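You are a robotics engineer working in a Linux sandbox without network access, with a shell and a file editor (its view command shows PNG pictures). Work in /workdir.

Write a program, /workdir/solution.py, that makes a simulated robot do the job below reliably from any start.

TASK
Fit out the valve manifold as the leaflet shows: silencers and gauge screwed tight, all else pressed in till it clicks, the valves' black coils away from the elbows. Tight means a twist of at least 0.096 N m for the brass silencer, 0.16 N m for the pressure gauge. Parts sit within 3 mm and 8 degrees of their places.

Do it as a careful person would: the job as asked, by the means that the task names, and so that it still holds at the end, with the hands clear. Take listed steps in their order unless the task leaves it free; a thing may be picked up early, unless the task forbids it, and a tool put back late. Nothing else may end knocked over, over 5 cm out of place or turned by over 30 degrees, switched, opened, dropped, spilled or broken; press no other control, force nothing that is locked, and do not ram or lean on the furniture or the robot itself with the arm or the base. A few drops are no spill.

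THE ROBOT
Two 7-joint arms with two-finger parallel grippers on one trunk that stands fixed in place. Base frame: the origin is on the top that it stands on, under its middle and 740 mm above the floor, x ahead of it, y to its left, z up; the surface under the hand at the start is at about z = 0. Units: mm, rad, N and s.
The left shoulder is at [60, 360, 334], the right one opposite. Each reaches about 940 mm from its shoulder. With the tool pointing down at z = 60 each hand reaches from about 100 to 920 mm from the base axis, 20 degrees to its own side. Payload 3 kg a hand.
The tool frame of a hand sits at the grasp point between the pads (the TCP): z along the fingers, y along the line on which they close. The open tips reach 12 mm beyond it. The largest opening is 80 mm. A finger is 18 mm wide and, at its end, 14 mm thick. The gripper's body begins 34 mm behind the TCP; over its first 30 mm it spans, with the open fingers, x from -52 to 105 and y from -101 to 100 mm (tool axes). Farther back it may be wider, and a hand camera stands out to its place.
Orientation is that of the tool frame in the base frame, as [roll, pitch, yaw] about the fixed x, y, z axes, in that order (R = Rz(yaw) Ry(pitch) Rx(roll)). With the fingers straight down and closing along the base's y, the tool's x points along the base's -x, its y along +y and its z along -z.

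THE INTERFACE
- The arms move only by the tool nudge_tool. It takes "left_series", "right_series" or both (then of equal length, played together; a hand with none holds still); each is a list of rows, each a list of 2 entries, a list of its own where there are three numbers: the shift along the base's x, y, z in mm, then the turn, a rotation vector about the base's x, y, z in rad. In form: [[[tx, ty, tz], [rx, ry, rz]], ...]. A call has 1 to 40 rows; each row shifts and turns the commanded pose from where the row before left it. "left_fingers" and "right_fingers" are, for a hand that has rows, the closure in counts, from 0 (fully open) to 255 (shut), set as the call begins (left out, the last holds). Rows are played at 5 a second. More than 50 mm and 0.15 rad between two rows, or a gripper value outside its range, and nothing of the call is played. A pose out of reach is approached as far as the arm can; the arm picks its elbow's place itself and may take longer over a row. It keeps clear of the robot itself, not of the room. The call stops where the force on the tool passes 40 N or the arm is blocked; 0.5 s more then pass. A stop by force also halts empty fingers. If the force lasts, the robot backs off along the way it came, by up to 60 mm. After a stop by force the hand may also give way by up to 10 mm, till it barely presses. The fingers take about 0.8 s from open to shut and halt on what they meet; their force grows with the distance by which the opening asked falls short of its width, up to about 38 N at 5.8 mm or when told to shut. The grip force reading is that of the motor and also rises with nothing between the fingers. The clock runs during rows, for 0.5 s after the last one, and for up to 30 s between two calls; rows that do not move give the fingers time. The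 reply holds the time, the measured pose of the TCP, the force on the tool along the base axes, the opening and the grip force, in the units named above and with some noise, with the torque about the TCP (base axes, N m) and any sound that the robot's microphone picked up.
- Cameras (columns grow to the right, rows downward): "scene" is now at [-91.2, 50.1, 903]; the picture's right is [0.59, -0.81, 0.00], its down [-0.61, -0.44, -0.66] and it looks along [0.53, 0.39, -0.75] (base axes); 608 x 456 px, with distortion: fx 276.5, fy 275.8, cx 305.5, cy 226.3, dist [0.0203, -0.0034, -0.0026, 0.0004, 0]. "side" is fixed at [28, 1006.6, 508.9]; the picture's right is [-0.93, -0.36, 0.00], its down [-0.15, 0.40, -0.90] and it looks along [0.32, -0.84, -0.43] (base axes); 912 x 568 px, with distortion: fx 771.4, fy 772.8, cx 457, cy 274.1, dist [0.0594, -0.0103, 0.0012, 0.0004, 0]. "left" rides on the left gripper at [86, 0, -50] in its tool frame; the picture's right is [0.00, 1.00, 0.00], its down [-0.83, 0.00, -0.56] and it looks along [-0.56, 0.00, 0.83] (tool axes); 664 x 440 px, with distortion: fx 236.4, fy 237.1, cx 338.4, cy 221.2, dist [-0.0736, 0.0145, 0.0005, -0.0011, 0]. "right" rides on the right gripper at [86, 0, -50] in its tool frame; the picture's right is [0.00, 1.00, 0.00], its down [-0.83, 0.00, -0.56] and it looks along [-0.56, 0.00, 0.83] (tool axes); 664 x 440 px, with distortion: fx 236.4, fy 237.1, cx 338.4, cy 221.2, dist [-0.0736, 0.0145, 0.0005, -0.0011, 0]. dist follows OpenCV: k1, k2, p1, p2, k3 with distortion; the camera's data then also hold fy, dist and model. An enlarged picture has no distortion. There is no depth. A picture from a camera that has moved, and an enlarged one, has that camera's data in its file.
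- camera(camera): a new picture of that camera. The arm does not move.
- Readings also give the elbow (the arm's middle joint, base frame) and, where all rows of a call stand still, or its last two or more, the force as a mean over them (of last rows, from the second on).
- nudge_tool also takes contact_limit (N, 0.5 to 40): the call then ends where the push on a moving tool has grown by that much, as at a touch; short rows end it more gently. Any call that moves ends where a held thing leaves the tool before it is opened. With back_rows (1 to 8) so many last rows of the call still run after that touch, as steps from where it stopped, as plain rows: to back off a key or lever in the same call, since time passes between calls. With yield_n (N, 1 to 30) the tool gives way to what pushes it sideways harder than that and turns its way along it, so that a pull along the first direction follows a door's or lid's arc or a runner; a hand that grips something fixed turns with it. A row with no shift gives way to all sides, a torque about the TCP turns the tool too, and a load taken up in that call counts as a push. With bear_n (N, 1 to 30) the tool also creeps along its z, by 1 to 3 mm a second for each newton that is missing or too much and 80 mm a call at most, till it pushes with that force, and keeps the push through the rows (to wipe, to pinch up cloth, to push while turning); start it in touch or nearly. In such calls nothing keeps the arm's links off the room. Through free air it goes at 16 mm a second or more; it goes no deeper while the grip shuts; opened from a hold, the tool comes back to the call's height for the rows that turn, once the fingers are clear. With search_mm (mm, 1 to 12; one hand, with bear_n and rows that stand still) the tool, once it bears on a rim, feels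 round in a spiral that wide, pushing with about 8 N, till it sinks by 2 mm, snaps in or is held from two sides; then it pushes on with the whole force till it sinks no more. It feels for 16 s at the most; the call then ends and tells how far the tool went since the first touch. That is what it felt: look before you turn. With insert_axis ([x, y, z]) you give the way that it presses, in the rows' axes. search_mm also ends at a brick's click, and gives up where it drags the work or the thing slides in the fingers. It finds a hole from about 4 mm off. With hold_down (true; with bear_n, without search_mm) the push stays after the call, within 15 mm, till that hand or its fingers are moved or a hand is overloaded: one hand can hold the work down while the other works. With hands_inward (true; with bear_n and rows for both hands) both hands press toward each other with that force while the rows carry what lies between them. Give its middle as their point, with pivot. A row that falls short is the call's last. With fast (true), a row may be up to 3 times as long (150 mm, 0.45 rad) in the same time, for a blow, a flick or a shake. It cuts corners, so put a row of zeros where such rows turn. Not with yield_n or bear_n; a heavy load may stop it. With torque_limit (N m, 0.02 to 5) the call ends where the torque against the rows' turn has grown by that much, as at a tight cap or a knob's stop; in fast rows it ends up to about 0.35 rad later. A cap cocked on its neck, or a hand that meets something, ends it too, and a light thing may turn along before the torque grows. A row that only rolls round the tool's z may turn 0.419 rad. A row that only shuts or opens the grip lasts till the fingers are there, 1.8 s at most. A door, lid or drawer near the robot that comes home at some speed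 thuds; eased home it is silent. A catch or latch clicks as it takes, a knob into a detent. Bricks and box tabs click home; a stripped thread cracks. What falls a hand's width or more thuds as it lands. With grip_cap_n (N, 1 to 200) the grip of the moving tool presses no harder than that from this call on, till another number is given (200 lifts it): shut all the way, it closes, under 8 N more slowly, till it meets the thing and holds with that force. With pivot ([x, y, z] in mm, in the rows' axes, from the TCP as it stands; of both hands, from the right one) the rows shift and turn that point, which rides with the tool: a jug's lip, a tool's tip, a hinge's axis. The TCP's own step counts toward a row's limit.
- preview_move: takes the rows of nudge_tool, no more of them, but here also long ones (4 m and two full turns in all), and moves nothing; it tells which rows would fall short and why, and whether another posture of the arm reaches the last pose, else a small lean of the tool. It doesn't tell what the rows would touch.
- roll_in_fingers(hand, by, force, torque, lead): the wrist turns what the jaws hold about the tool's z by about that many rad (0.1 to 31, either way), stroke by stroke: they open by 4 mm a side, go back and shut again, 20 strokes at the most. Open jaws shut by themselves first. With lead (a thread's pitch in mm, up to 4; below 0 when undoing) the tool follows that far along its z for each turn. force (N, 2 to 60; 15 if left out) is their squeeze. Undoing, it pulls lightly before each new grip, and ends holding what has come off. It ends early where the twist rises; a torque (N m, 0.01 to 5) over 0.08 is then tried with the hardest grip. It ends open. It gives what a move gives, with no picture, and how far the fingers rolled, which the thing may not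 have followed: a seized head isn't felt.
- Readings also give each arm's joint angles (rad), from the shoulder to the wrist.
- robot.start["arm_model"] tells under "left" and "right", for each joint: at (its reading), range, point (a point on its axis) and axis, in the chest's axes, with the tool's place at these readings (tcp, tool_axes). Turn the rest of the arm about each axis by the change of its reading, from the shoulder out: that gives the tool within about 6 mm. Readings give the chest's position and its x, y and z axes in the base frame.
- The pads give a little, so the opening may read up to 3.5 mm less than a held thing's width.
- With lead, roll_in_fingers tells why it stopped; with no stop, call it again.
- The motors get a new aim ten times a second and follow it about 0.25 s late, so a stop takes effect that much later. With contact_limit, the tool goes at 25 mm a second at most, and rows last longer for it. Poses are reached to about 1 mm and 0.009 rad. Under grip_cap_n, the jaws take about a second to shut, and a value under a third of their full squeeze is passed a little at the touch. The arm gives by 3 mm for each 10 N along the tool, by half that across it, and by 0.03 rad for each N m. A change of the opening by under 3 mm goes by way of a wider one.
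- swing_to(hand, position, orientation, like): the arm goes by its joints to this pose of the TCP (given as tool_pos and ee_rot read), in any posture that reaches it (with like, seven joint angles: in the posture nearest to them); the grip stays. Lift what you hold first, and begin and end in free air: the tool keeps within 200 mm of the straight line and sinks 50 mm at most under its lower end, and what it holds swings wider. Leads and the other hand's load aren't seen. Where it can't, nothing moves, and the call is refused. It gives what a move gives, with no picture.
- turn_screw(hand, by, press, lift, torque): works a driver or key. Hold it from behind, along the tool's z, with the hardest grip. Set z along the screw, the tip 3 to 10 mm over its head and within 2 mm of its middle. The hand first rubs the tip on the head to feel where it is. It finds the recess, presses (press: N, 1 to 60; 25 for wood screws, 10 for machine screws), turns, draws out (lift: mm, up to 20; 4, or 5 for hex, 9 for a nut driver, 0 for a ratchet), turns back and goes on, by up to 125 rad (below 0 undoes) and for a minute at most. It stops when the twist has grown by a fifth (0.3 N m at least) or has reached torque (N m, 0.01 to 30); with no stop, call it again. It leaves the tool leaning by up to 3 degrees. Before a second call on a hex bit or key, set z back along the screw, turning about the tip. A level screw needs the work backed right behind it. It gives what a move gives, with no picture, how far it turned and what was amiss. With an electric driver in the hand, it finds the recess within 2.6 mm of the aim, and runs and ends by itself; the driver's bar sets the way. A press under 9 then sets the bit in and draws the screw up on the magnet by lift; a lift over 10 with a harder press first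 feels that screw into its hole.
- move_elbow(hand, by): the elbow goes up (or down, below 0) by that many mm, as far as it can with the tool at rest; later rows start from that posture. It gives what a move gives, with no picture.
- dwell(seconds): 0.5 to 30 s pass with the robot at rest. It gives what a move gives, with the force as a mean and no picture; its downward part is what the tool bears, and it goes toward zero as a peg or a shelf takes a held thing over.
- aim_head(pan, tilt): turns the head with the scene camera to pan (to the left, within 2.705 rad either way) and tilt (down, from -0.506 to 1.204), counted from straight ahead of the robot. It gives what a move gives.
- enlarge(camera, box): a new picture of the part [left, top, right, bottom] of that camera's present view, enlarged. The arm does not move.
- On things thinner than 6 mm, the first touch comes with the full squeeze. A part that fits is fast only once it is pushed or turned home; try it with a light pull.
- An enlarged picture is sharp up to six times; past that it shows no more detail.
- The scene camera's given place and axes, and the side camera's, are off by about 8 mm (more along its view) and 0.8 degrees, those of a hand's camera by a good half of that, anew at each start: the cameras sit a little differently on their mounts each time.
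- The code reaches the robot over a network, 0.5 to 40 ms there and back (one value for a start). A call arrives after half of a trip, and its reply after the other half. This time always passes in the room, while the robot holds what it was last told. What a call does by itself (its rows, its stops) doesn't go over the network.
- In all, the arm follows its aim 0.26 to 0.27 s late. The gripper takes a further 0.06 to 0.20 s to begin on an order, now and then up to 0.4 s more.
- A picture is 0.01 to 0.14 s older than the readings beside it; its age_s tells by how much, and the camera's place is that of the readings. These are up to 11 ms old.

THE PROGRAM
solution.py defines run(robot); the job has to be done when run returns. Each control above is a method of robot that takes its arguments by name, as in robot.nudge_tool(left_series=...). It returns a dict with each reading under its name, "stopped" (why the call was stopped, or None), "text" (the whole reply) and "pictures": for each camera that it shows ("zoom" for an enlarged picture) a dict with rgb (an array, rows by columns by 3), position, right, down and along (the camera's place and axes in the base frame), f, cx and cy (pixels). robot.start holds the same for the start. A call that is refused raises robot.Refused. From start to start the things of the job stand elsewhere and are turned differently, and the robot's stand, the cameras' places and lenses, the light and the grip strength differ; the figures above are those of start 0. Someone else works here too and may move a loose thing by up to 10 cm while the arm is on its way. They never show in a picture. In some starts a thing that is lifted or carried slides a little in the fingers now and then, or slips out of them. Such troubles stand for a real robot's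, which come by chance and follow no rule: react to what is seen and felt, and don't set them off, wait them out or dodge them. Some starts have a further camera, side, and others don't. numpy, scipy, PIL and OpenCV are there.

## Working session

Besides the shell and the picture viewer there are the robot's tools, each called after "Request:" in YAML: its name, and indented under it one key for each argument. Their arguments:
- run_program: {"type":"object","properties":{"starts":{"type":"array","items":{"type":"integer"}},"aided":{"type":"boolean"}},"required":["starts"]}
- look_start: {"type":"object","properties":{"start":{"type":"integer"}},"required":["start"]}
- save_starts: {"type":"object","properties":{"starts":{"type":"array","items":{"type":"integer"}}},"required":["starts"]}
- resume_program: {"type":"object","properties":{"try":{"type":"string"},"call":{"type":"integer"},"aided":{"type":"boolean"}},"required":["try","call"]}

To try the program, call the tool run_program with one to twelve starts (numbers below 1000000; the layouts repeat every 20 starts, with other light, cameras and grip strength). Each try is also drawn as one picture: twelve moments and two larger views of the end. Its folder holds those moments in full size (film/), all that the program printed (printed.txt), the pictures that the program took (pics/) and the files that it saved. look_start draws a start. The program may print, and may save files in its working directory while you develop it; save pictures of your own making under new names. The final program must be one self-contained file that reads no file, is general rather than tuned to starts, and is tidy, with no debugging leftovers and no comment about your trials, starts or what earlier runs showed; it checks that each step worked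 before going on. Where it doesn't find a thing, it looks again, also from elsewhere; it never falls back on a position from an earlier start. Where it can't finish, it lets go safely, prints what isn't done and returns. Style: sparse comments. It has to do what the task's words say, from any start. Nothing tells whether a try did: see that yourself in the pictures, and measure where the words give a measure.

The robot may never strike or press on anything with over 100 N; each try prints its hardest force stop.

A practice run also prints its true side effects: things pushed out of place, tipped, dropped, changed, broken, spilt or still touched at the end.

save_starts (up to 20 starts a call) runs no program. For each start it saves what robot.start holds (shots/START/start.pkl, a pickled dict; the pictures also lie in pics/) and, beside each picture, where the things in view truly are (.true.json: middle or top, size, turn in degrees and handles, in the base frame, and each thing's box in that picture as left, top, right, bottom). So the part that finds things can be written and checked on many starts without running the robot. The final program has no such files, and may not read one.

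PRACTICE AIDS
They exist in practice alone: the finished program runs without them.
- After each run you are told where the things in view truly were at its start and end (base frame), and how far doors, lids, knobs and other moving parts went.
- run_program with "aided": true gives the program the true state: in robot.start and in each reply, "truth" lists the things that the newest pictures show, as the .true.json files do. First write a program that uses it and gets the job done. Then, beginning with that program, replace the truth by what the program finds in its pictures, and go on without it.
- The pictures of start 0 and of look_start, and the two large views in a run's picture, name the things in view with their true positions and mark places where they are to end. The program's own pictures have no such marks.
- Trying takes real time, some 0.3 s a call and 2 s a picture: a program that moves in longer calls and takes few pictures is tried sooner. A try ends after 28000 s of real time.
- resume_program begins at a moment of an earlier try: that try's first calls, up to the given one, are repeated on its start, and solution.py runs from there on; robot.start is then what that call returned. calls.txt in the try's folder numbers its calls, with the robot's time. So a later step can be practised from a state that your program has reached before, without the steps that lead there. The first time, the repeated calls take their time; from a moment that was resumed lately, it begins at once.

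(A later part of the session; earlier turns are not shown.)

```bash
cd /workdir && cat src/db_world.py src/e_cal.py src/f_find.py
```

```text
def slab(low, high, material="robot"):
    return Solid((material, block(low, high)))


PEDESTAL = Solid(("robot", rod(85, 0, 330)))
# The workplace, from the bench under the manifold's middle: the bench's edge, the next table with what
# stands on it, its switch box, and the walls.
WORKPLACE = [slab([-600, 326, -5], [900, 1200, 0]), slab([-600, 343, 0], [228, 1200, 108]),
             slab([-600, 420, 0], [228, 1200, 170]), slab([-600, 343, 0], [-180, 1200, 390]),
             slab([228, 350, 0], [340, 1200, 80]), slab([450, -1200, 0], [900, 1200, 900])]
REGION = np.array([[-130, -400, 0], [345, 322, 0]])
LEAFLET_REGION = np.array([[150, -650, 0], [300, 150, 0]])
SWEEPS = {"right": ((190, -80), (30, -90), (200, -300), (20, -290)), "left": ((200, 100), (220, 300), (60, 270))}
# What the arms keep out of till they have seen it: first by distance from the robot, then round the manifold.
UNSEEN = (100, 110), (540, 200), (620, 270), (690, 900)
UNSURVEYED = [slab([-130, -900, 0], [450, -400, 63]), slab([-130, -400, 0], [450, 330, 63]),
              Solid(("robot", LEAFLET.hull * [1, 2.5, 1] + [228, -265, 0]))]
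PRINTED = Solid(("robot", LEAFLET.hull))


class Heights:
    """How high things stand over each square millimetre."""

    CORNER, SHAPE = np.array([-100, -700]), (900, 1600)

    def __init__(self, grid=None):
        self.grid = np.zeros(self.SHAPE, np.float32) if grid is None else grid

    def cells(self, points):
        return tuple(np.clip(points[..., k] - self.CORNER[k] + 0.5, 0, self.SHAPE[k] - 1).astype(int) for k in (0, 1))

    def plus(self, things):
        grid = self.grid.copy()
        for solid, T in things:
            rows, columns = self.cells(apply(T, solid.hull))
            window = np.s_[rows.min():rows.max() + 1, columns.min():columns.max() + 1]
            eyes = np.dstack([*np.mgrid[window] + self.CORNER[:, None, None], np.full(grid[window].shape, 1000)])
            grid[window] = np.maximum(grid[window], 1000 - solid.depths(apply(inverse(T), eyes), -T[2, :3]).min(0))
        return Heights(grid)

    def widened(self, by):
        return Heights(cv2.dilate(self.grid, cv2.getStructuringElement(cv2.MORPH_ELLIPSE, (2 * by + 1,) * 2)))

    def bounds(self):
        """The most and the least that the heights may be."""
        return self.widened(2), Heights(cv2.erode(self.grid, np.ones((5, 5))))

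    def under(self, points):
        return self.grid[self.cells(points)]

    def headroom(self, points):
        """How far the lowest of the points (..., n, 3) is above what stands under it."""
        return (points[..., 2] - self.under(points)).min(-1)

    def surface(self):
        """A search tree of points on the tops and sides of all that is tall."""
        filled = np.arange(70, 900, 10) <= self.widened(5).grid[::10, ::10, None]
        skin = np.argwhere(filled & ~ndimage.binary_erosion(filled, border_value=1))
        return cKDTree(skin * 10 + np.r_[self.CORNER, 70])


# ---------------------------------------------------------------- the manifold and the cameras' mounts

def hole_spots(view, z):
    """Pixels at the middles of round dark spots on light metal."""
    grey = cv2.GaussianBlur(view.rgb.astype(np.float32).mean(2), (0, 0), 1)
    scale = view.f / np.linalg.norm(view.on_plane(view.size / 2, z) - view.pose[:3, 3])
    around = cv2.morphologyEx(grey, cv2.MORPH_CLOSE, np.ones((int(scale * 20) | 1,) * 2, np.uint8))
    _, _, stats, middles = cv2.connectedComponentsWithStats(
        ((grey < 0.75 * around) & (around > 60)).astype(np.uint8))
    area = stats[:, 4] / scale ** 2
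    return middles[(area > 12) & (area < 260) & (stats[:, 4] > 0.55 * stats[:, 2] * stats[:, 3])]


def find_manifold(views):
    """The manifold's rough pose from pictures taken at one place, or None."""
    spots = np.vstack([v.on_plane(hole_spots(v, PLATE_HEIGHT), PLATE_HEIGHT) for v in views]) @ [1, 1j, 0]
    pattern = HOLES[:, :2] @ [1, 1j]
    best, found = 13.5, None
    for i, j in ((0, 11), (2, 9), (1, 14), (10, 12)):
        turns = (spots[:, None] - spots) / (pattern[j] - pattern[i])
        for b, a in np.argwhere(np.abs(np.abs(turns) - 1) < 0.04):
            misses = np.abs(((pattern - pattern[i]) * turns[b, a] + spots[a])[:, None] - spots).min(1)
            score = np.clip(2 - misses / 2, 0, 1).sum()
            if score > best:
                middle = spots[a] - pattern[i] * turns[b, a]
                best, found = score, pose([middle.real, middle.imag, PLATE_HEIGHT],
                                          turn(Z, np.angle(turns[b, a], deg=True)))
    return found


def rough_holes(view, plate):
    """Rows of hole number and pixel, from the dark spots."""
    pixels = hole_spots(view, plate[2, 3])
    if not len(pixels):
        return np.zeros((0, 3))
    offsets = view.on_plane(pixels, plate[2, 3]) - apply(plate, HOLES)[:, None]
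    near = offsets[np.linalg.norm(offsets, axis=2) < 15]
    if not len(near):
        return np.zeros((0, 3))
    shift = near[(np.linalg.norm(near[:, None] - near, axis=2) < 3).sum(1).argmax()]
    hole, spot = np.nonzero(np.linalg.norm(offsets - shift, axis=2) < 3)
    return np.c_[hole, pixels[spot]]


def exact_holes(view, plate):
    """Rows of hole number and pixel, from both rims of each hole's chamfer."""
    grey = np.sqrt(cv2.GaussianBlur(view.rgb.astype(np.float32).mean(2), (0, 0), 0.9))
    slopes = np.dstack([cv2.Sobel(grey, -1, 1, 0), cv2.Sobel(grey, -1, 0, 1)])
    grid = np.stack(np.meshgrid(*[np.linspace(-1, 1, 17)] * 2), -1).reshape(-1, 1, 2)
    rows = []
    for i, (hole, bore) in enumerate(zip(HOLES, BORES)):
        rims = view.project(apply(plate, hole + np.array([ring(bore + CHAMFER[0], 0, 40),
                                                          ring(bore, -CHAMFER[1], 40)])))
        if not view.shows(rims, 10).all():
            continue
        normals = unit(np.roll(rims, 1, 1) - np.roll(rims, -1, 1))[..., ::-1].reshape(-1, 2) * [1, -1]
        shift = np.zeros(2)
        for reach in (6, 1):
            tried = shift + grid * reach
            across = (sample(slopes, rims.reshape(-1, 2) + tried) * normals).sum(-1)
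            shift = tried[np.sqrt(np.abs(across)).sum(1).argmax(), 0]
        rows.append([i, *(view.project(apply(plate, hole[None]))[0] + shift)])
    return np.reshape(rows, (-1, 3))


def calibrate(views, plate, mounts):
    """Corrects the mounts; gives the manifold's pose and what is left of the error in mm."""
    def unpack(x):
        return ({h: stepped(CAMERA, x[6 * i:6 * i + 6]) for i, h in enumerate(HANDS)},
                pose([x[12], x[13], PLATE_HEIGHT], turn(Z, x[14])))

    def misses(x):
        errors, T = unpack(x)
        holes = apply(T, HOLES)
        parts = [(v.on_plane(s[:, 1:], PLATE_HEIGHT, v.tool @ errors[v.hand]) - holes[s[:, 0].astype(int)])[:, :2]
                 for v, s in zip(views, seen) if len(s) > 5]
        # An error that is common to a whole picture comes from one reading and counts less.
        return np.concatenate([(p - 0.87 * p.mean(0)).ravel() for p in parts]
                              + [x[:12] * np.tile(np.repeat([0.03, 12], 3), 2)])

    x = np.r_[np.zeros(12), plate[:2, 3], np.degrees(rotvec(plate[:3, :3])[2])]
    for find, scatter in ((rough_holes, 0.5), (exact_holes, 0.2), (exact_holes, 0.2)):
        seen = [find(v, plate) for v in views]
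        fit = least_squares(misses, x, x_scale="jac", loss="soft_l1", f_scale=scatter)
        x = fit.x
        errors, plate = unpack(x)
        mounts.update(errors)
    return plate, np.percentile(np.abs(fit.fun), 80)


# ---------------------------------------------------------------- finding things by their colours

SURE = 1.05


def tones(view):
    """Red against green, blue against green, and lightness, at half the picture's size."""
    red, green, blue = np.log(view.smooth[::2, ::2] + 6).transpose(2, 0, 1)
    return np.dstack([red - green, blue - green, (red + green + blue) / 3])


def bench_tone(views):
    every = np.vstack([tones(v)[::4, ::4].reshape(-1, 3) for v in views])
    return np.median(every[np.abs(every[:, 1] - every[:, 0] - 0.32) < 0.19], 0)


@functools.lru_cache(maxsize=None)
def hand_solid(opening):
    return Solid(*[("robot", block(*box)) for box in np.vstack([fingers(opening), PALM[:1]])])


class Sight:
    """How well each pixel fits each colour, and what the known things in a picture already account for."""

    def __init__(self, view, bench, known):
        self.view = view
        a, b, light = (tones(view) - bench + [-0.17, 0.12, 0]).astype(np.float32).transpose(2, 0, 1)
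        measures = (np.degrees(np.arctan2(b, a)) - 40) % 360 + 40, np.hypot(a, b), light
        self.fits = np.ones((len(COLOURS),) + a.shape, np.float32)
        for fit, ranges in zip(self.fits, COLOURS.values()):
            for value, low, high, soft in zip(measures, ranges[::2], ranges[1::2], (8, 0.05, 0.4)):
                fit *= np.clip(np.minimum(value - low, high - value) / soft + 0.5, 0, 1)
        deep = np.clip((-1.1 - light) / 0.3, 0, 1) * (measures[1] < 0.33)
        self.fits[TINT["black"]] = np.maximum(self.fits[TINT["black"]], deep)
        self.fits[TINT["bench"]] *= 1 - 0.6 * deep
        # What is small and stands out from a holder or from the manifold is no part of it.
        window = np.ones((int(11 * min(view.scale(view.on_plane(view.size / 2, 20)), 6)) | 1,) * 2)
        light = cv2.blur(light, (3, 3))
        for colour, way in (("dark", cv2.MORPH_TOPHAT), ("metal", cv2.MORPH_BLACKHAT)):
            self.fits[TINT[colour]] *= np.clip(2 - cv2.morphologyEx(light, way, window) / 0.25, 0, 1)
        self.depth, self.explained = np.full(a.shape, np.inf, np.float32), self.fits[0].copy()
        self.behind = np.zeros(a.shape, np.uint8)
        self.depth[[0, -1]] = self.depth[:, [0, -1]] = 0
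        for solid, T in [(hand_solid(round(opening)), T) for opening, T in view.hands] + list(known):
            self.add(solid, T)

    def cells(self, pixels):
        return tuple(np.clip(pixels[..., k] / 2 + 0.5, 0, self.depth.shape[1 - k] - 1).astype(int) for k in (1, 0))

    def add(self, solid, T):
        rows, columns = self.cells(self.view.project(apply(T, solid.hull)))
        i, j = np.mgrid[rows.min():rows.max() + 1, columns.min():columns.max() + 1]
        met = depths(solid, T, self.view, np.dstack([j, i]) * 2)
        front = met.min(0) < self.depth[i, j]
        i, j, met = i[front], j[front], met[:, front]
        self.depth[i, j], self.behind[i, j] = met.min(0), solid.tints[met.argmin(0)]
        self.explained[i, j] = self.fits[self.behind[i, j], i, j]

    def evidence(self, colours, cells=(Ellipsis,)):
        fit = self.fits[(colours,) + cells]
        return fit - np.maximum(self.explained[cells], 0.5 - 0.5 * fit)


def agreement(solid, poses, sights):
    """For each pose, the area that speaks for it less the area against it; and its area in view."""
    points, colours, outside, areas = solid.looks
    total, shown = np.zeros((2, len(poses)))
    for sight in sights:
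        camera = inverse(poses) @ sight.view.pose
        way = ((camera[:, :3, 3] - solid.middle) @ WAYS.T).argmax(1)
        local = (points[way] - camera[:, None, :3, 3]) @ camera[:, :3, :3]
        cells = sight.cells(local[..., :2] * (sight.view.f / np.maximum(local[..., 2:], 1)) + sight.view.centre)
        seen = (local[..., 2] > 1) & (local[..., 2] < sight.depth[cells] + 2)
        value = sight.evidence(colours[way], cells)
        value = np.where(outside[way], -np.maximum(value, 0), value)
        total += (value * seen * areas[way]).sum(1)
        shown += ((seen & ~outside[way]) * areas[way]).sum(1)
    return total, shown


def showing(sights, point, radius):
    return [s for s in sights if s.view.shows(s.view.project(point), -radius * s.view.scale(point))]


def unrest(kind, poses, ground):
    """From 0 to 1, how far a part would float above or sink into the ground."""
    points = apply(poses, kind.skin)
    above, below = (points[..., 2] - heights.under(points) for heights in ground.bounds)
    misses = np.maximum(above.min(-1), -below.min(-1))
    body = kind.skin[:, 2] > -0.1
    in_hole = (poses[..., 2, 2] > 0.97) & (ground.under(poses[..., :3, 3]) > 15)
    seated = np.maximum(above[..., body].min(-1), -below[..., body].min(-1))
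    return np.clip((np.where(in_hole, np.minimum(misses, seated), misses) - 1.5) / 6, 0, 1)


def climb(solid, poses, sights, spread, ground=None, rounds=12, tries=20):
    """Each pose wanders towards more agreement, by steps that shrink from spread (3 mm, 3 degrees)."""
    middle = pose(solid.middle)
    poses, rows = poses @ middle, np.arange(len(poses))
    for size in np.geomspace(1, 0.15, rounds):
        steps = RNG.normal(0, size, (len(poses), tries, 6)) * np.r_[spread[:3], np.radians(spread[3:])]
        steps *= RNG.random(steps.shape) < 0.6
        steps[:, 0] = 0
        turns = Rotation.from_rotvec(steps[..., 3:].reshape(-1, 3)).as_matrix().reshape(-1, tries, 3, 3)
        tried = pose(poses[:, None, :3, 3] + steps[..., :3], turns @ poses[:, None, :3, :3])
        flat = tried.reshape(-1, 4, 4) @ inverse(middle)
        scores, shown = agreement(solid, flat, sights)
        if ground:
            scores -= 0.2 * shown * unrest(solid, flat, ground)
        scores = scores.reshape(-1, tries)
        poses = tried[rows, scores.argmax(1)]
    order = np.argsort(-scores.max(1))
    return poses[order] @ inverse(middle)


def resting_poses(kind, piece, spot, floor):
    """Ways in which a part may stand or lie with one piece about a spot, and the group that each belongs to."""
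    rolls = (0, 90, 180, 270) if kind.repeat == 360 else (0,)
    stances = [turn(Y, tilt) for tilt in (0, 180)] + [turn(Y, t) @ turn(Z, r) for t in (60, 90) for r in rolls]
    shifts = np.array([[x, y, 0] for x in (-1, 0, 1) for y in (-1, 0, 1)]) * kind.radius / 4.5
    anchor, poses, groups = kind.corners[piece].mean(0), [], []
    for k, stance in enumerate(stances):
        lowest = ((kind.hull - anchor) @ stance.T)[:, 2].min()
        for z in {0, floor, max(floor - kind.stem, 0) * (k == 0)}:
            for yaw in range(0, 360 if k > 1 or kind.repeat == 360 else 1, 20):
                R = turn(Z, yaw) @ stance
                poses.append(pose(np.r_[spot[:2], z - lowest] - R @ anchor + shifts, R))
                groups += [4 * k + yaw // 90] * len(shifts)
    return np.concatenate(poses), np.array(groups)


def likely_spots(kind, piece, sights, region):
    """Places on the bench where the pictures agree on a patch of a piece's colour, each with a merit."""
    grid = np.stack(np.mgrid[region[0, 0]:region[1, 0]:4, region[0, 1]:region[1, 1]:4, 8:59:10], -1).astype(np.float32)
    main = kind.tints[piece]
    others = set(kind.tints) - {main, TINT["metal"]}
    width = np.sort(np.ptp(kind.corners[piece], axis=0))[:2].mean()
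    sums, counts = np.zeros(grid.shape[:3]), np.full(grid.shape[:3], 0.7)
    for sight in sights:
        view = sight.view
        size = view.scale(view.on_plane(view.size / 2, 15)) / 2
        patch = np.maximum(sight.evidence(main), 0)
        patch = cv2.GaussianBlur(patch, (0, 0), size * width / 4) - cv2.blur(patch, (int(size * kind.radius * 2),) * 2)
        if others:
            trim = cv2.blur(np.max([sight.evidence(colour) for colour in others], 0), (2, 2))
            patch *= np.maximum(cv2.dilate(trim, np.ones((int(size * kind.radius * 2),) * 2)), 0.4)
        cells = sight.cells(view.project(grid))
        seen = (grid - view.pose[:3, 3]) @ view.pose[:3, 2] < sight.depth[cells]
        sums += patch[cells] * seen
        counts += seen
    merit = sums / counts
    peaks = np.argwhere((merit == ndimage.maximum_filter(merit, (7, 7, 11))) & (merit > 0.04))
    return [(merit[tuple(p)], piece, grid[tuple(p)]) for p in peaks]


def refine(solid, T, sights, reaches=(2, 1.2, 0.7, 0.5), stiffness=(0.3,) * 6, axes=np.eye(3)):
    """Fits a solid's rims to the edges in the pictures; also gives the share of the rims that found one.

    Stiffness holds it to the given pose, for each mm along and each degree about the axes.
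    """
    prior = T
    hold = np.array(stiffness) * np.repeat([1, 180 / np.pi], 3)
    hold = hold[:, None] * np.kron(np.eye(2), axes.T)
    for reach in reaches:
        rows, misses, weights = [np.zeros((0, 6))], [[]], [[]]
        for sight in sights:
            view = sight.view
            scale = view.scale(apply(T, solid.middle[None])[0])
            points, normals, _ = outline(solid, T, view, max(scale * solid.radius / 25, 2.5))
            points = apply(T, points)
            pixels = view.project(points)
            depth = (points - view.pose[:3, 3]) @ view.pose[:3, 2]
            free = np.all([depth < sight.depth[sight.cells(pixels + k * normals)] + 4 for k in (-2, 3)], 0)
            if free.sum() < 3:
                continue
            points, normals, pixels = points[free], normals[free], pixels[free]
            offsets, sure = find_edges(view, pixels, normals, max(reach * scale, 1.2))
            slopes = np.transpose([((view.project(points + e * 0.01) - pixels) * normals).sum(1) for e in (X, Y, Z)])
            slopes *= 100 / scale
            rows.append(np.c_[slopes, np.cross(points - T[:3, 3], slopes)])
            misses.append(offsets / scale)
            weights.append(sure * min(scale / 3, 1.5))
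        rows, misses, weights = np.vstack(rows), np.concatenate(misses), np.concatenate(weights)
        step = np.zeros(6)
        for _ in range(6):
            w = weights / (1 + ((misses - rows @ step) / (0.4 * reach)) ** 2)
            step = np.linalg.solve(rows.T * w @ rows + hold.T @ hold,
                                   rows.T * w @ misses + hold.T @ hold @ difference(T, prior))
        T = stepped(T, step)
    found = (weights > 0.15) & (np.abs(misses - rows @ step) < 0.6)
    return T, found.sum() / (len(found) + 10)


def quality(solid, T, sights):
    total, shown = agreement(solid, T[None], sights)
    return total[0] / (shown[0] + 0.2 * solid.radius ** 2)


def unlike(kind, A, B):
    axes = 0 if kind.repeat == 360 else 2
    return np.abs(A[:3, axes:3] - B[:3, axes:3]).max() > 0.35 or np.linalg.norm(A[:3, 3] - B[:3, 3]) > 6


def mark(kind, T, sights, ground=None, **options):
    """A pose after fitting, and its mark: about 1.4 for the real thing."""
    T, edges = refine(kind, T, sights, **options)
    return T, quality(kind, T, sights) + edges - (0.4 * unrest(kind, T, ground) if ground else 0)


def distinct(kind, poses):
    kept = []
    for T in poses:
        if all(unlike(kind, T, U) for U in kept):
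            kept.append(T)
    return kept


def examine(kind, piece, spot, sights, ground, effort):
    """The best pose, with its mark, for a part that has one piece at about a spot."""
    poses, groups = resting_poses(kind, piece, spot, ground.under(spot + ring(8, 0, 6)).max())
    scores, shown = agreement(kind, poses, sights)
    order = np.argsort(-scores + 0.1 * shown * unrest(kind, poses, ground))
    firsts = order[np.sort(np.unique(groups[order], return_index=True)[1])]
    firsts = firsts[(np.arange(len(firsts)) < 3 * effort) | (groups[firsts] < 4)]
    poses = climb(kind, poses[firsts], sights, (4, 4, 0, 0, 0, 12), ground, rounds=8, tries=14)
    if quality(kind, poses[0], sights) < 0.08:
        return poses[0], 0
    upright = [T for T in poses if T[2, 2] > 0.99][:2]
    freed = climb(kind, poses[:2 * effort], sights, (2, 2, 2, 8, 8, 6), ground, rounds=10, tries=16)
    poses = distinct(kind, upright) + distinct(kind, freed)[:effort]
    fitted = sorted((mark(kind, T, sights, ground, reaches=(2, 1.2)) for T in poses), key=lambda f: -f[1])
    return max((mark(kind, T, sights, ground, reaches=(1.2, 0.7, 0.5)) for T, _ in fitted[:2]), key=lambda f: f[1])


def polish(kind, T, sights, ground):
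    """Tries the poses that look much the same, and those close by."""
    body = pose(kind.corners[0].mean(0))
    best = mark(kind, T, sights, ground)
    for a, b in itertools.product((0, 90, 180, 270), (0, 180)):
        twin = T @ body @ pose(R=turn(X, a) @ turn(Z, b)) @ inverse(body)
        if unlike(kind, T, twin) and quality(kind, twin, sights) > quality(kind, T, sights) - 0.3:
            best = max(best, mark(kind, twin, sights, ground), key=lambda f: f[1])
    for _ in range(4 if best[0][2, 2] > 0.998 else 16):
        near = stepped(best[0] @ body, RNG.normal(0, [1, 1, 1.5, 0.12, 0.12, 0.08])) @ inverse(body)
        best = max(best, mark(kind, near, sights, ground), key=lambda f: f[1])
    return best


def fit_held(kind, expected, sights, tool):
    """The pose of a part between the fingers, with its mark; it may have slid or swung in them."""
    axes, spun = tool[:3, :3], kind.repeat == 60
    guesses = [expected @ pose(R=turn(Z, yaw)) for yaw in ((0, 20, 40) if spun else (0,))]
    firm = max((mark(kind, T, sights, stiffness=(0.7, 1.5, 0.7, 1, 1, 0.7), axes=axes) for T in guesses),
               key=lambda f: f[1])
    swung = np.array([tool @ pose(R=turn(Y, angle)) @ inverse(tool) @ firm[0] for angle in (0, 0, 15, -15, 40, -40)])
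    loose = distinct(kind, [firm[0], *climb(kind, swung, sights, (3, 3, 3, 4, 4, 4))])[:4]
    loose = max((mark(kind, T, sights, stiffness=(0.2, 0.5, 0.2, 0.3, 0.1, 0.3), axes=axes) for T in loose),
                key=lambda f: f[1])
    DEBUG("   held", firm[1], loose[1], local(expected, firm[0], axes), local(expected, loose[0], axes))  # DEV
    return loose if loose[1] > firm[1] + 0.06 else firm


def search(kind, sights, region, ground, count):
    """Where in a region of the bench count parts of a kind may be, as poses with their marks, the best first."""
    spots = [spot for piece in kind.cues for spot in likely_spots(kind, piece, sights, region)]
    found = []
    for _, piece, spot in sorted(spots, key=lambda spot: -spot[0])[:8 + 6 * count]:
        sure = [T for T, merit in found if merit > SURE]
        if len(sure) < count and all(np.linalg.norm(kind.centre(T) - spot) > kind.radius for T in sure):
            found.append(examine(kind, piece, spot, showing(sights, spot, kind.radius / 2), ground, 3))
    kept = []
    for T, merit in sorted(found, key=lambda f: -f[1]):
        if all(np.linalg.norm(kind.centre(T) - kind.centre(U)) > max(kind.radius / 2, 14) for U, _ in kept):
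            kept.append((T, merit))
    return kept


def find_fixture(solid, sights, region):
    """The pose of a large thing that stands flat on the bench, about square to the robot."""
    poses = pose(np.mgrid[region[0, 0]:region[1, 0]:25, region[0, 1]:region[1, 1]:35, :1].reshape(3, -1).T)
    poses = poses[np.argsort(-agreement(solid, poses, sights)[0])[:4]]
    T = climb(solid, poses, sights, (12, 12, 0, 0, 0, 5), rounds=16)[0]
    return refine(solid, T, sights, (8, 4, 2, 1), (0.1, 0.1, 30, 30, 30, 0.1))[0]


def clutter(sights, region):
    """The heights of all else that stands on the bench, and where the bench has been seen to be bare."""
    (left, near), (right, far) = region[:, :2].astype(int) // 2 * 2
    grid = np.stack(np.mgrid[left:right:2, near:far:2, 5:62:7], -1).astype(np.float32)
    plain, odd = np.zeros((2,) + grid.shape[:3])
    for sight in sights:
        cells = sight.cells(sight.view.project(grid))
        seen = (grid - sight.view.pose[:3, 3]) @ sight.view.pose[:3, 2] < sight.depth[cells]
        seen &= sight.behind[cells] != TINT["robot"]
        seen &= sight.evidence(TINT["black"], cells) < 0.3
        plain += seen * (sight.explained[cells] > 0.3)
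        odd += seen * (sight.explained[cells] <= 0.3)
    filled = ndimage.binary_opening(odd > 5 * plain, np.ones((3, 3, 1)))
    levels = np.cumprod(filled, axis=2).sum(2)
    maps = Heights(), Heights()
    for heights, values in zip(maps, (np.where(levels > 1, 7 * levels + 3, 0), plain[..., 0] > 0)):
        i, j = heights.cells(np.array([left, near]))
        heights.grid[i:i + right - left, j:j + far - near] = np.kron(values, np.ones((2, 2)))
    return maps
```

```bash
cd /workdir && cat src/g_world.py src/h_plan.py
```

```text
# ---------------------------------------------------------------- what is where

class Part:
    """Its pose is None while it is held; hole is the manifold's hole that it stands in."""

    def __init__(self, kind, T):
        self.kind, self.pose, self.hole, self.moves = kind, T, None, 0


class World:
    """All that has been seen on the bench, and the ways of looking for it."""

    def __init__(self, rig):
        self.rig, self.parts, self.tones = rig, [], {}
        self.plate = self.site = self.fixed = self.ground = self.base = self.bare = None

    def things(self, but=()):
        return [(part.kind, part.pose) for part in self.parts if part.pose is not None and part not in but]

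    def loose(self, kind=None):
        return [p for p in self.parts if p.hole is None and p.pose is not None and kind in (None, p.kind)]

    def missing(self, kind):
        return sum(k is kind for k, _ in STEPS) - sum(part.kind is kind for part in self.parts)

    def seat(self, hole):
        return self.plate @ pose(HOLES[hole])

    def sight(self, view, but=()):
        return Sight(view, self.tones[view.hand], self.fixed + self.things(but))

    def assume(self, heights):
        self.base = heights
        self.rig.furniture = heights.surface()
        self.update()

    def update(self):
        """Travel keeps above what is known, and above any part that may have been moved unseen."""
        self.rig.floor = Heights(np.maximum(self.base.plus(self.things()).widened(15).grid, 55))

    # ---- the first look round

    def begin(self):
        rig = self.rig
        self.assume(Heights().plus([(slab([x, -700, 0], [800, 900, z]), np.eye(4)) for x, z in UNSEEN]))
        for hand in HANDS:
            rig.nudge(hand, (370 - rig.tool(hand)[2, 3]) * Z, **{hand + "_fingers": 0})
        for hand in HANDS:
            rig.park(hand)
        views = []
        for x, y in itertools.product((380, 300, 460), (230, 50, 350, 140, -80)):
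            with contextlib.suppress(Trouble):
                seen = rig.sweep("right", np.array([x, y, 370]), np.array([[100, -300, 0], [600, 700, 0]]))
                views += seen
                self.plate = find_manifold(seen)
            if self.plate is not None:
                break
        else:
            raise Trouble("the manifold was not found")
        self.site = self.plate[:3, 3] * [1, 1, 0]
        self.assume(Heights().plus([(solid, pose(self.site)) for solid in WORKPLACE + UNSURVEYED]))
        holes = []
        for hand in HANDS[::-1]:
            views += self.sweeps(hand)
            holes += self.views_of_holes(hand)
            self.tones[hand] = bench_tone([view for view in views if view.hand == hand])
        self.plate, error = calibrate(holes, self.plate, rig.mounts)
        DEBUG("plate", self.plate[:3, 3], error)  # DEV
        if error > 1:
            raise Trouble("the cameras could not be calibrated on the manifold")
        self.survey(views)

    def sweeps(self, hand, shift=(0, 0)):
        self.rig.park(OTHER[hand])
        TAG[0] = "sweep"  # DEV
        views = []
        for spot in SWEEPS[hand]:
            with contextlib.suppress(Trouble):
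                views += self.rig.sweep(hand, self.site + np.r_[np.add(spot, shift), 360], self.site + REGION)
        return views

    def views_of_holes(self, hand):
        TAG[0] = "cal"  # DEV
        views = []
        for k, (azimuth, far, y) in enumerate(((0, 300, 0), (60, 170, -20), (110, 300, 0), (180, 170, -10),
                                               (250, 300, 0), (300, 170, 20))):
            point = self.plate[:3, 3] + y * Y
            eyes = np.array([point + direction(azimuth + off, tilt) * far
                             for off in (0, 25, -25, 50, -50) for tilt in ((30, 20) if k % 3 else (5, 15))])
            with contextlib.suppress(Trouble):
                views.append(self.rig.look(hand, point, eyes, far * 0.95, np.arange(10) / 4, (15, 0, -15)[k % 3]))
        return views

    def survey(self, views):
        """Finds the leaflets, the holders, the parts that are loose and whatever else is in the way."""
        self.parts = [part for part in self.parts if part.hole is not None]
        self.fixed = [(MANIFOLD, self.plate)] + [(solid, pose(self.site)) for solid in WORKPLACE]
        self.fixed += [(PEDESTAL, pose(arm.shoulder * [1, 1, 0])) for arm in self.rig.arms.values()]
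        sights = [self.sight(view) for view in views]
        for solid, region in [(LEAFLET, LEAFLET_REGION)] * 2 + [(HOLDER, REGION)] * 2:
            self.fixed.append((PRINTED if solid is LEAFLET else solid, find_fixture(solid, sights, self.site + region)))
            for sight in sights:
                sight.add(*self.fixed[-1])
        self.ground = Heights().plus(self.fixed[:1] + self.fixed[-2:])
        known = Heights().plus(self.fixed + [(UNSURVEYED[0], pose(self.site))])
        self.assume(Heights(np.maximum(known.grid, 62)))
        self.gather(sights, self.site + REGION)
        others, self.bare = clutter([self.sight(view) for view in views], self.site + REGION)
        self.assume(Heights(np.maximum(known.grid, others.grid)))

    # ---- parts

    def gather(self, sights, region):
        """Searches the pictures for the missing parts and has a close look at each likely one."""
        hints = {}
        for kind in filter(self.missing, KINDS):
            found = search(kind, sights, region, self.ground, self.missing(kind))
            DEBUG(" hints", kind.name, [(kind.centre(T).round(), round(m, 2)) for T, m in found[:4]])  # DEV
            hints[kind] = [T for T, merit in found if merit > 0.4][:self.missing(kind) + 3]
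            for T, sight in itertools.product(hints[kind][:self.missing(kind)], sights):
                sight.add(kind, T)
        while guesses := [Part(kind, hints[kind].pop(0)) for kind in hints
                          for _ in range(min(self.missing(kind), len(hints[kind])))]:
            self.parts += guesses
            for part in sorted(guesses, key=lambda part: -part.pose[1, 3]):
                self.inspect(part)

    def hands_for(self, point):
        """Both hands, first the one that gets to a point more easily."""
        def effort(hand):
            far = np.linalg.norm((point - self.rig.arms[hand].shoulder)[:2])
            return max(abs(far - 520), 170) + 30 * (self.rig.tool(hand)[2, 3] > 380)
        return sorted(HANDS, key=effort)

    def close_view(self, part, earlier):
        """A picture of a part from a side that shows it well and that no earlier picture was taken from."""
        centre = part.kind.centre(part.pose)
        ways = np.array([direction(azimuth, tilt) for azimuth in range(0, 360, 30) for tilt in (20, 35)])
        lines = apply(part.pose, part.kind.skin[::4])[:, None] + ways[:, None, None] * np.arange(4, 120, 4)[:, None]
        costs = np.tile([0.4, 0], 12) + 5 * (self.base.plus(self.things([part])).headroom(lines) < 0).mean(1)
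        for view in earlier:
            costs += 10 * np.maximum(ways @ unit(view.pose[:3, 3] - centre) - 0.7, 0)
        for hand in self.hands_for(centre):
            with contextlib.suppress(Trouble):
                self.rig.park(OTHER[hand])
                return self.rig.look(hand, centre, centre + ways * 210, 170, costs)
        raise Trouble(f"no hand can look at the {part.kind.name}")

    def inspect(self, part):
        """Measures a loose part from close by; it is forgotten if it isn't there."""
        TAG[0] = "near"  # DEV
        kind, views = part.kind, [self.close_view(part, [])]
        for enough in (1.25, 0.95):
            views.append(self.close_view(part, views))
            sights = [self.sight(view, [part]) for view in views]
            spot = apply(part.pose, kind.corners[0]).mean(0)
            T = max(examine(kind, 0, spot, sights, self.ground, 5), mark(kind, part.pose, sights, self.ground),
                    key=lambda f: f[1])[0]
            part.pose, merit = polish(kind, T, sights, self.ground)
            if merit < 0.75 or merit > enough + 0.25 * (part.pose[2, 2] < 0.99 and len(views) < 3):
                break
        DEBUG(" seen", describe(kind, part.pose), merit, len(views))  # DEV
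        if merit < 0.95:
            self.parts.remove(part)
        self.update()
        return part in self.parts

    def look_round(self, point):
        """Looks for the missing parts round a point, and notices the parts there that have been moved."""
        TAG[0] = "round"  # DEV
        hand, views = self.hands_for(point)[0], []
        region = np.clip(point + [[-150], [150]], *(self.site + REGION))
        self.rig.park(OTHER[hand])
        for shift in ([40, -70], [-60, 0], [40, 70]):
            with contextlib.suppress(Trouble):
                views += self.rig.sweep(hand, np.r_[np.minimum(region.mean(0)[:2] + shift, self.site[:2] + 220), 350], region)
        for part in self.loose():
            centre = part.kind.centre(part.pose)
            near = [self.sight(view, [part]) for view in views if view.shows(view.project(centre), 20)]
            if len(near) > 1 and mark(part.kind, part.pose, near, stiffness=(3,) * 6)[1] < 0.7:
                self.parts.remove(part)
        self.gather([self.sight(view) for view in views], region)

    def complete(self, kind):
        """Looks all over the bench again, from other places each time, till a loose part of a kind is known."""
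        for _ in range(3):
            if not self.loose(kind):
                self.survey([view for hand in HANDS for view in self.sweeps(hand, RNG.uniform(-50, 30, 2))])
        if not self.loose(kind):
            raise Hopeless(f"no {kind.name} is to be found")


# ---------------------------------------------------------------- ways to take a part, pass it on and put it in

# A grip is the tool's pose in the part's frame, with the width between the pads.
Grip = collections.namedtuple("Grip", "pose width")
# A path leads from the pose that the posture q gives down to the work.
Visit = collections.namedtuple("Visit", "cost hand grip opening path q", defaults=(None,) * 5)
NO_WAY = Visit(np.inf)


def tilt_of(poses):
    return np.degrees(np.arccos(np.clip(-poses[..., 2, 2], -1, 1)))


def drawn_back(T, by):
    return T @ pose(np.multiply.outer(by, -Z))


def grips(kind, T, steepest):
    """The grips that take a part at T from above, each with a cost."""
    up = T[2, :3]
    level = np.degrees(np.arctan2(*(up if abs(up[2]) < 0.99 else T[0, :3])[1::-1]))
    surface = np.vstack([kind.hull, kind.looks[0][~kind.looks[2]][::25]])
    found = []
    for axis, low, high, extra in kind.holds:
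        middle, size = np.add(low, high) / 2, np.subtract(high, low)
        if axis is None:
            yaws = [level + a for a in range(0, 360, 15)] + [0, 180] * (kind.repeat == 360)
            frames, width = [turn(Z, yaw) for yaw in yaws], size[0]
            contacts = middle + np.outer(np.arange(0.5, size[2]) - size[2] / 2, Z)
        else:
            frames = [np.array([np.roll(axis, 1), way, np.cross(np.roll(axis, 1), way)]).T for way in (axis, -axis)]
            width = size @ axis
            contacts = middle + np.array(list(itertools.product(*(
                np.arange(1, s, 2) - s / 2 if across else [0] for s, across in zip(size, axis == 0)))))
        for R in (frame @ turn(Y, angle) for frame in frames for angle in range(0, 360, 15)):
            if -up @ R[:, 2] < np.cos(np.radians(steepest)) or abs(up @ R[:, 1]) > 0.55:
                continue
            x, _, z = ((contacts - middle) @ R).T
            steps = np.arange(-5, 6) * (2.5 if axis is None else 6)
            tcp = np.array(list(itertools.product(steps[np.abs(steps) < np.abs(x).max() + 6], [0], z.min() - 12
                                                  + np.array([4.3, 5.5, 7, 9, 11, 14, 17, 20, 24]))))
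            dx, dz = x - tcp[:, :1], z - tcp[:, 2:]
            pads = (np.abs(dx) < 9) & (dz > -6) & (dz < 12)
            count = np.maximum(pads.sum(1), 1)
            span = count if axis is None else 2 * np.sqrt(count)
            off = np.abs((dx * pads).sum(1)) / count, np.abs(((dz - 3) * pads).sum(1)) / count
            points = (surface - middle) @ R
            wide = points[np.abs(points[:, 1]) > width / 2 + 0.3] - tcp[:, None]
            free = ~((np.abs(wide[..., 0]) < 10.5) & (wide[..., 2] < 13.5)).any(1) & (points[:, 2].min() - tcp[:, 2] > -30)
            places = middle + tcp @ R.T
            costs = (extra + 2.5 * np.maximum(1 - span / 15, 0) + 0.12 * off[0] + 0.08 * off[1]
                     + 0.04 * np.abs((places - kind.middle) @ R[:, 0]) * (axis is not None))
            for k in np.flatnonzero(free & (span > (5.5 if axis is None else 9)) & (off[0] < 5.8) & (off[1] < 5.5)):
                found.append((costs[k], Grip(pose(places[k], R), width)))
    return found


@functools.lru_cache(maxsize=None)
def hand_points(opening):
    return (box_skin(fingers(opening), 3).astype(np.float32),
            np.vstack([box_skin(PALM[[0, 1, 3, 4]], 8), box_skin(PALM[[2, 5, 6, 7]], 16)]).astype(np.float32))


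def hands_gap(A, width, B, opening, spacing):
    """The least distance between a hand at A and one that comes straight up to any of the poses B."""
    stations = drawn_back((inverse(A) @ B)[..., None, :, :], np.array([0, 12, 35])).astype(np.float32)
    points = hand_skin(round(opening), spacing) if spacing else box_skin(fingers(opening)[::3], 9)
    return box_distance(apply(stations, points), np.vstack([PALM, fingers(width)]) if spacing else fingers(width)).min(-1)


def pass_gap(held, taken, spacing):
    """The least distance between the hands while one takes over and the other draws back."""
    return np.minimum(hands_gap(held.pose, held.width, taken.pose, taken.width + 9, spacing),
                      hands_gap(taken.pose, taken.width, held.pose, held.width + 9, spacing))


class Planner:
    """Plans for one part among all the rest. What is given as gone or as added is only supposed to be so."""

    def __init__(self, world, part, hole=None, gone=(), added=()):
        self.world, self.rig, self.part, self.kind, self.hole = world, world.rig, part, part.kind, hole
        self.heights = world.base.plus(world.things([part, *gone]) + list(added))
        self.maps = {by: self.heights.widened(by) for by in (2, 3, 5, 9)}
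        self.known = {}

    def remember(self, key, work):
            self.known[key] = work()

    def tightness(self, poses, opening):
        """A cost for how near a hand at each of the poses is to things; infinite where it would touch."""
        tips, palm = hand_points(round(opening * 2) / 2)
        poses, costs = poses.astype(np.float32), np.zeros(len(poses))
        for points, grades in ((tips[::7], [(2, 1.3, np.inf)]), (palm, [(5, 2, np.inf), (9, 5, 1.5)]),
                               (tips, [(2, 1.3, np.inf), (3, 1.3, 1.5), (5, 1.3, 1)])):
            open_still = np.isfinite(costs)
            placed = apply(poses[open_still], points)
            for by, above, cost in grades:
                costs[open_still] += np.where(self.maps[by].headroom(placed) < above, cost, 0)
        return costs

    def openings(self, poses, widths, margins):
        """For each pose the least cost, and the opening that has it."""
        costs = np.full((len(margins), len(poses)), np.inf)
        for (k, (margin, cost)), width in itertools.product(enumerate(margins), set(widths)):
            which = (widths == width) & (costs.min(0) > cost)
            costs[k, which] = cost + self.tightness(poses[which], width + margin)
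        return costs.min(0), widths + np.array(margins)[costs.argmin(0), 0]

    def visit(self, cost, hand, grip, opening, T, loaded):
        """How a hand gets to T, coming down in the plane of its pads."""
        above = shifted(T, 35 * unit(Z - T[2, 1] * T[:3, 1] * (not loaded)))
        load = apply(inverse(grip.pose), self.kind.skin[:None if loaded else 0])
        path = [shifted(above, max(self.rig.too_low(above, opening, load), 12) * Z), above, T]
        key = hand, loaded, (T[:3, :3] * 12).round().astype(int).tobytes(), (T[:3, 3] // 25).tobytes()
        effort, q = self.remember(key, lambda: self.rig.reach(hand, path))
        return Visit(cost + 0.6 * effort, hand, grip, opening, path, q)

    # ---- taking

    def picks(self):
        """Grips with room for the fingers, each with its cost and opening, the cheapest first."""
        costs, found = zip(*grips(self.kind, self.part.pose, 47) or [(np.inf, Grip(np.eye(4), 0))])
        poses = self.part.pose @ np.array([grip.pose for grip in found])
        tight, openings = self.openings(poses, np.array([grip.width for grip in found]), ((13, 0), (8, 0.5), (5, 1.8)))
        costs = costs + tight + 0.03 * tilt_of(poses) + 4 * np.abs(poses[:, 2, 1])
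        chosen, counts = [], collections.Counter()
        for k in np.argsort(costs)[:np.isfinite(costs).sum()]:
            T, key = poses[k], poses[k, :3, :3].round(1).tobytes()
            if abs(T[2, 1]) > 0.05:
                stations = shifted(T, np.outer([8, 18, 35], unit(Z - T[2, 1] * T[:3, 1])))
                if np.isinf(self.tightness(stations, openings[k])).any():
                    continue
            counts[key] += 1
            if counts[key] <= (2 if self.part.pose[2, 2] > 0.9 else 12):
                chosen.append((costs[k], found[k], openings[k]))
        return chosen

    def plan(self, onward):
        """The best way to take the part, given the cost of going on from each hand and grip."""
        best, least = NO_WAY, np.inf
        for cost, grip, opening in self.picks()[:250]:
            if cost + 0.8 * least > best.cost:
                break
            for hand in HANDS:
                visit = self.visit(cost, hand, grip, opening, self.part.pose @ grip.pose, False)
                if visit.cost < best.cost:
                    total = visit.cost + onward(hand, grip)
                    least = min(least, total - cost)
                    best = min(best, visit._replace(cost=total), key=lambda v: v.cost)
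        return best

    # ---- putting in

    def screwing(self):
        """The grip for screwing the part in, at every yaw."""
        body = self.kind.corners[0]
        return [Grip(pose((body[:, 2].max() - 7) * Z, pointing_down(yaw)), 2 * body[:, 0].max())
                for yaw in range(0, 360, 15)]

    def seating(self, hand, grip):
        """How a hand puts the part into its hole."""
        if tilt_of(grip.pose) > 32:
            return NO_WAY
        seat, G = self.world.seat(self.hole), grip.pose
        if self.kind.repeat < 360:
            G = pose(R=turn(Z, -np.degrees(np.arctan2(G[1, 1], G[0, 1])))) @ G
            poses = seat @ pose(R=np.array([turn(Z, yaw) for yaw in range(0, 360, 15)])) @ G
        else:
            poses = (seat @ G)[None]

        def best():
            costs, openings = self.openings(poses, np.full(len(poses), grip.width), ((9, 0), (4.5, 0.5)))
            askew = tilt_of(G) > 4 or np.hypot(*G[:2, 3]) > 1.5
            costs += 0.04 * tilt_of(G) + 2.5 * (askew and self.kind.torque > 0)
            visit = NO_WAY
            for k in np.argsort(costs):
                if costs[k] < visit.cost:
                    visit = min(visit, self.visit(costs[k], hand, Grip(G, grip.width), openings[k], poses[k], True),
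                                key=lambda v: v.cost)
            return visit

        return self.remember(("seat", hand, grip.width, (G * 4).round().astype(int).tobytes()), best)

    def takings(self, hand):
        """The grips with which a hand can put the part in, with their costs."""
        def work():
            found, counts = [], collections.Counter()
            for cost, grip in sorted(grips(self.kind, self.world.seat(self.hole), 32), key=lambda g: g[0]):
                if self.kind.repeat == 360 or grip.pose[1, 1] > 0.999:
                    key = grip.pose[:3, :3].round(1).tobytes()
                    counts[key] += 1
                    if counts[key] <= 20:
                        found.append((cost + self.seating(hand, grip).cost, grip))
            return sorted((f for f in found if np.isfinite(f[0])), key=lambda f: f[0])

        return self.remember(("takings", hand), work)

    def passing(self, hand, held):
        """The grip with which the other hand takes the part over, and the cost of that and of putting it in."""
        options = self.takings(OTHER[hand])
        if self.kind.repeat < 360:
            yaw = np.degrees(np.arctan2(held.pose[1, 1], held.pose[0, 1]))
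            options = [(cost, Grip(pose(R=turn(Z, yaw + a)) @ grip.pose, grip.width))
                       for cost, grip in options[:25] for a in range(0, 360, 30)]
        options = [(cost, grip) for cost, grip in options if grip.pose[:3, 2] @ held.pose[:3, 2] < 0.4]
        gaps = np.zeros(len(options))
        for width in {grip.width for _, grip in options}:
            which = [k for k, (_, grip) in enumerate(options) if grip.width == width]
            gaps[which] = pass_gap(held, Grip(np.array([options[k][1].pose for k in which]), width), 0)
        ranked = sorted(((cost + 0.4 * max(5 - free, 0), grip) for (cost, grip), free in zip(options, gaps)
                         if free > 2.2), key=lambda option: option[0])
        for cost, grip in ranked[:30]:
            if pass_gap(held, grip, 20) > 2.2 and pass_gap(held, grip, 4) > 2.2:
                return Visit(cost + 3, OTHER[hand], grip)
        return NO_WAY

    def meeting(self, giver, held, taken):
        """Where the hands meet: the giver's visit and the taker's."""
        taker = OTHER[giver]
        left, right = (grip.pose for grip in ((held, taken) if giver == "left" else (taken, held)))
        across = unit(right[:3, 2] - left[:3, 2])
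        up = -left[:3, 2] - right[:3, 2] + 0.05 * left[:3, 0]
        ahead = unit(np.cross(across, up))
        square = np.array([ahead, across, np.cross(ahead, across)])
        options = []
        for x, y, z, yaw, pitch in itertools.product((330, 400), (-60, 60), (150, 220), (0, 35, -35), range(0, 360, 30)):
            R = turn(Z, yaw) @ turn(Y, pitch) @ square
            T = pose([x, y, z] - R @ self.kind.middle, R)
            tilts = tilt_of(T @ np.array([held.pose, taken.pose]))
            if tilts.max() < 100:
                options.append((z / 80 + abs(yaw) / 70 + tilts.sum() / 90 + RNG.random() * 0.5, T))
        best, load = (NO_WAY, NO_WAY), apply(inverse(held.pose), self.kind.skin)
        for cost, T in sorted(options, key=lambda option: option[0]):
            give, take = drawn_back(T @ held.pose, np.array([0, 35, 70])), drawn_back(T @ taken.pose, np.array([70, 35, 0]))
            if cost + 1.5 > best[0].cost:
                break
            if self.rig.too_low(give[0], held.width, load) > -5 or self.rig.too_low(take[-1], taken.width + 9) > -5:
                continue
            effort, q = self.rig.reach(giver, give)
            if cost + effort < best[0].cost:
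                more, other_q = self.rig.reach(taker, take, q, hands_meet=True)
                if cost + effort + more < best[0].cost:
                    best = (Visit(cost + effort + more, giver, held, held.width + 9, give, q),
                            Visit(more, taker, taken, taken.width + 9, take, other_q))
        return best

    # ---- putting down

    def putting(self, hand, grip):
        """How a hand puts the part down on a bare spot that both hands reach, upright if the grip allows."""
        back = -grip.pose[:3, 2]
        if abs(back[2]) > 0.66:
            up = Z * np.sign(back[2])
        elif self.kind.holds[0][0] is None:
            up = unit(back * [1, 1, 0])
        else:
            up = np.eye(3)[np.abs(back).argmax()] * np.sign(back[np.abs(back).argmax()])
        stance = Rotation.align_vectors([Z], [up])[0].as_matrix()
        tips = apply(stance @ grip.pose[:3] @ np.eye(4), hand_points(round(grip.width + 10))[0])
        z = max(-(self.kind.hull @ up).min(), 1.6 - tips[:, 2].min())
        best = NO_WAY
        for cost, spot in self.remember("spots", self.spots):
            if cost + 0.5 > best.cost:
                break
            turns = np.array([turn(Z, yaw) @ stance for yaw in range(0, 360, 30)])
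            poses = pose(spot + z * Z - turns @ self.kind.middle * [1, 1, 0], turns) @ grip.pose
            for T, tight in zip(poses, self.tightness(poses, grip.width + 10)):
                if cost + tight < best.cost:
                    best = min(best, self.visit(cost + tight, hand, grip, grip.width + 10, T, True), key=lambda v: v.cost)
        return best

    def spots(self):
        free = ndimage.distance_transform_edt((self.heights.grid < 1) & (self.world.bare.grid > 0))[::10, ::10]
        places = np.dstack([*np.indices(free.shape) * 10 + Heights.CORNER[:, None, None], np.zeros(free.shape)])
        costs = np.where(free > self.kind.radius + 3, np.maximum(65 - free, 0) / 10, np.inf)
        for arm in self.rig.arms.values():
            costs += np.maximum(np.abs(np.linalg.norm((places - arm.shoulder)[..., :2], axis=2) - 510) - 200, 0) / 30
        costs += np.maximum(110 - np.linalg.norm(places - self.world.site - 100 * Y * np.clip(
            (places[..., 1:2] - self.world.site[1]) / 100, -1, 1), axis=2), 0) / 15
        found = []
        while len(found) < 5 and np.isfinite(costs.min()):
            spot = places.reshape(-1, 3)[costs.argmin()]
            found.append((costs.min(), spot))
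            costs[np.linalg.norm(places - spot, axis=2) < 45] = np.inf
        return found

    def onward(self, hand, grip):
        """The cost of getting the part into its hole from a grip, by the best of the three ways."""
        cost = self.seating(hand, grip).cost
        if cost > 6:
            cost = min(cost, self.passing(hand, grip).cost)
        return min(cost, 11 + 6 * self.part.moves)
```

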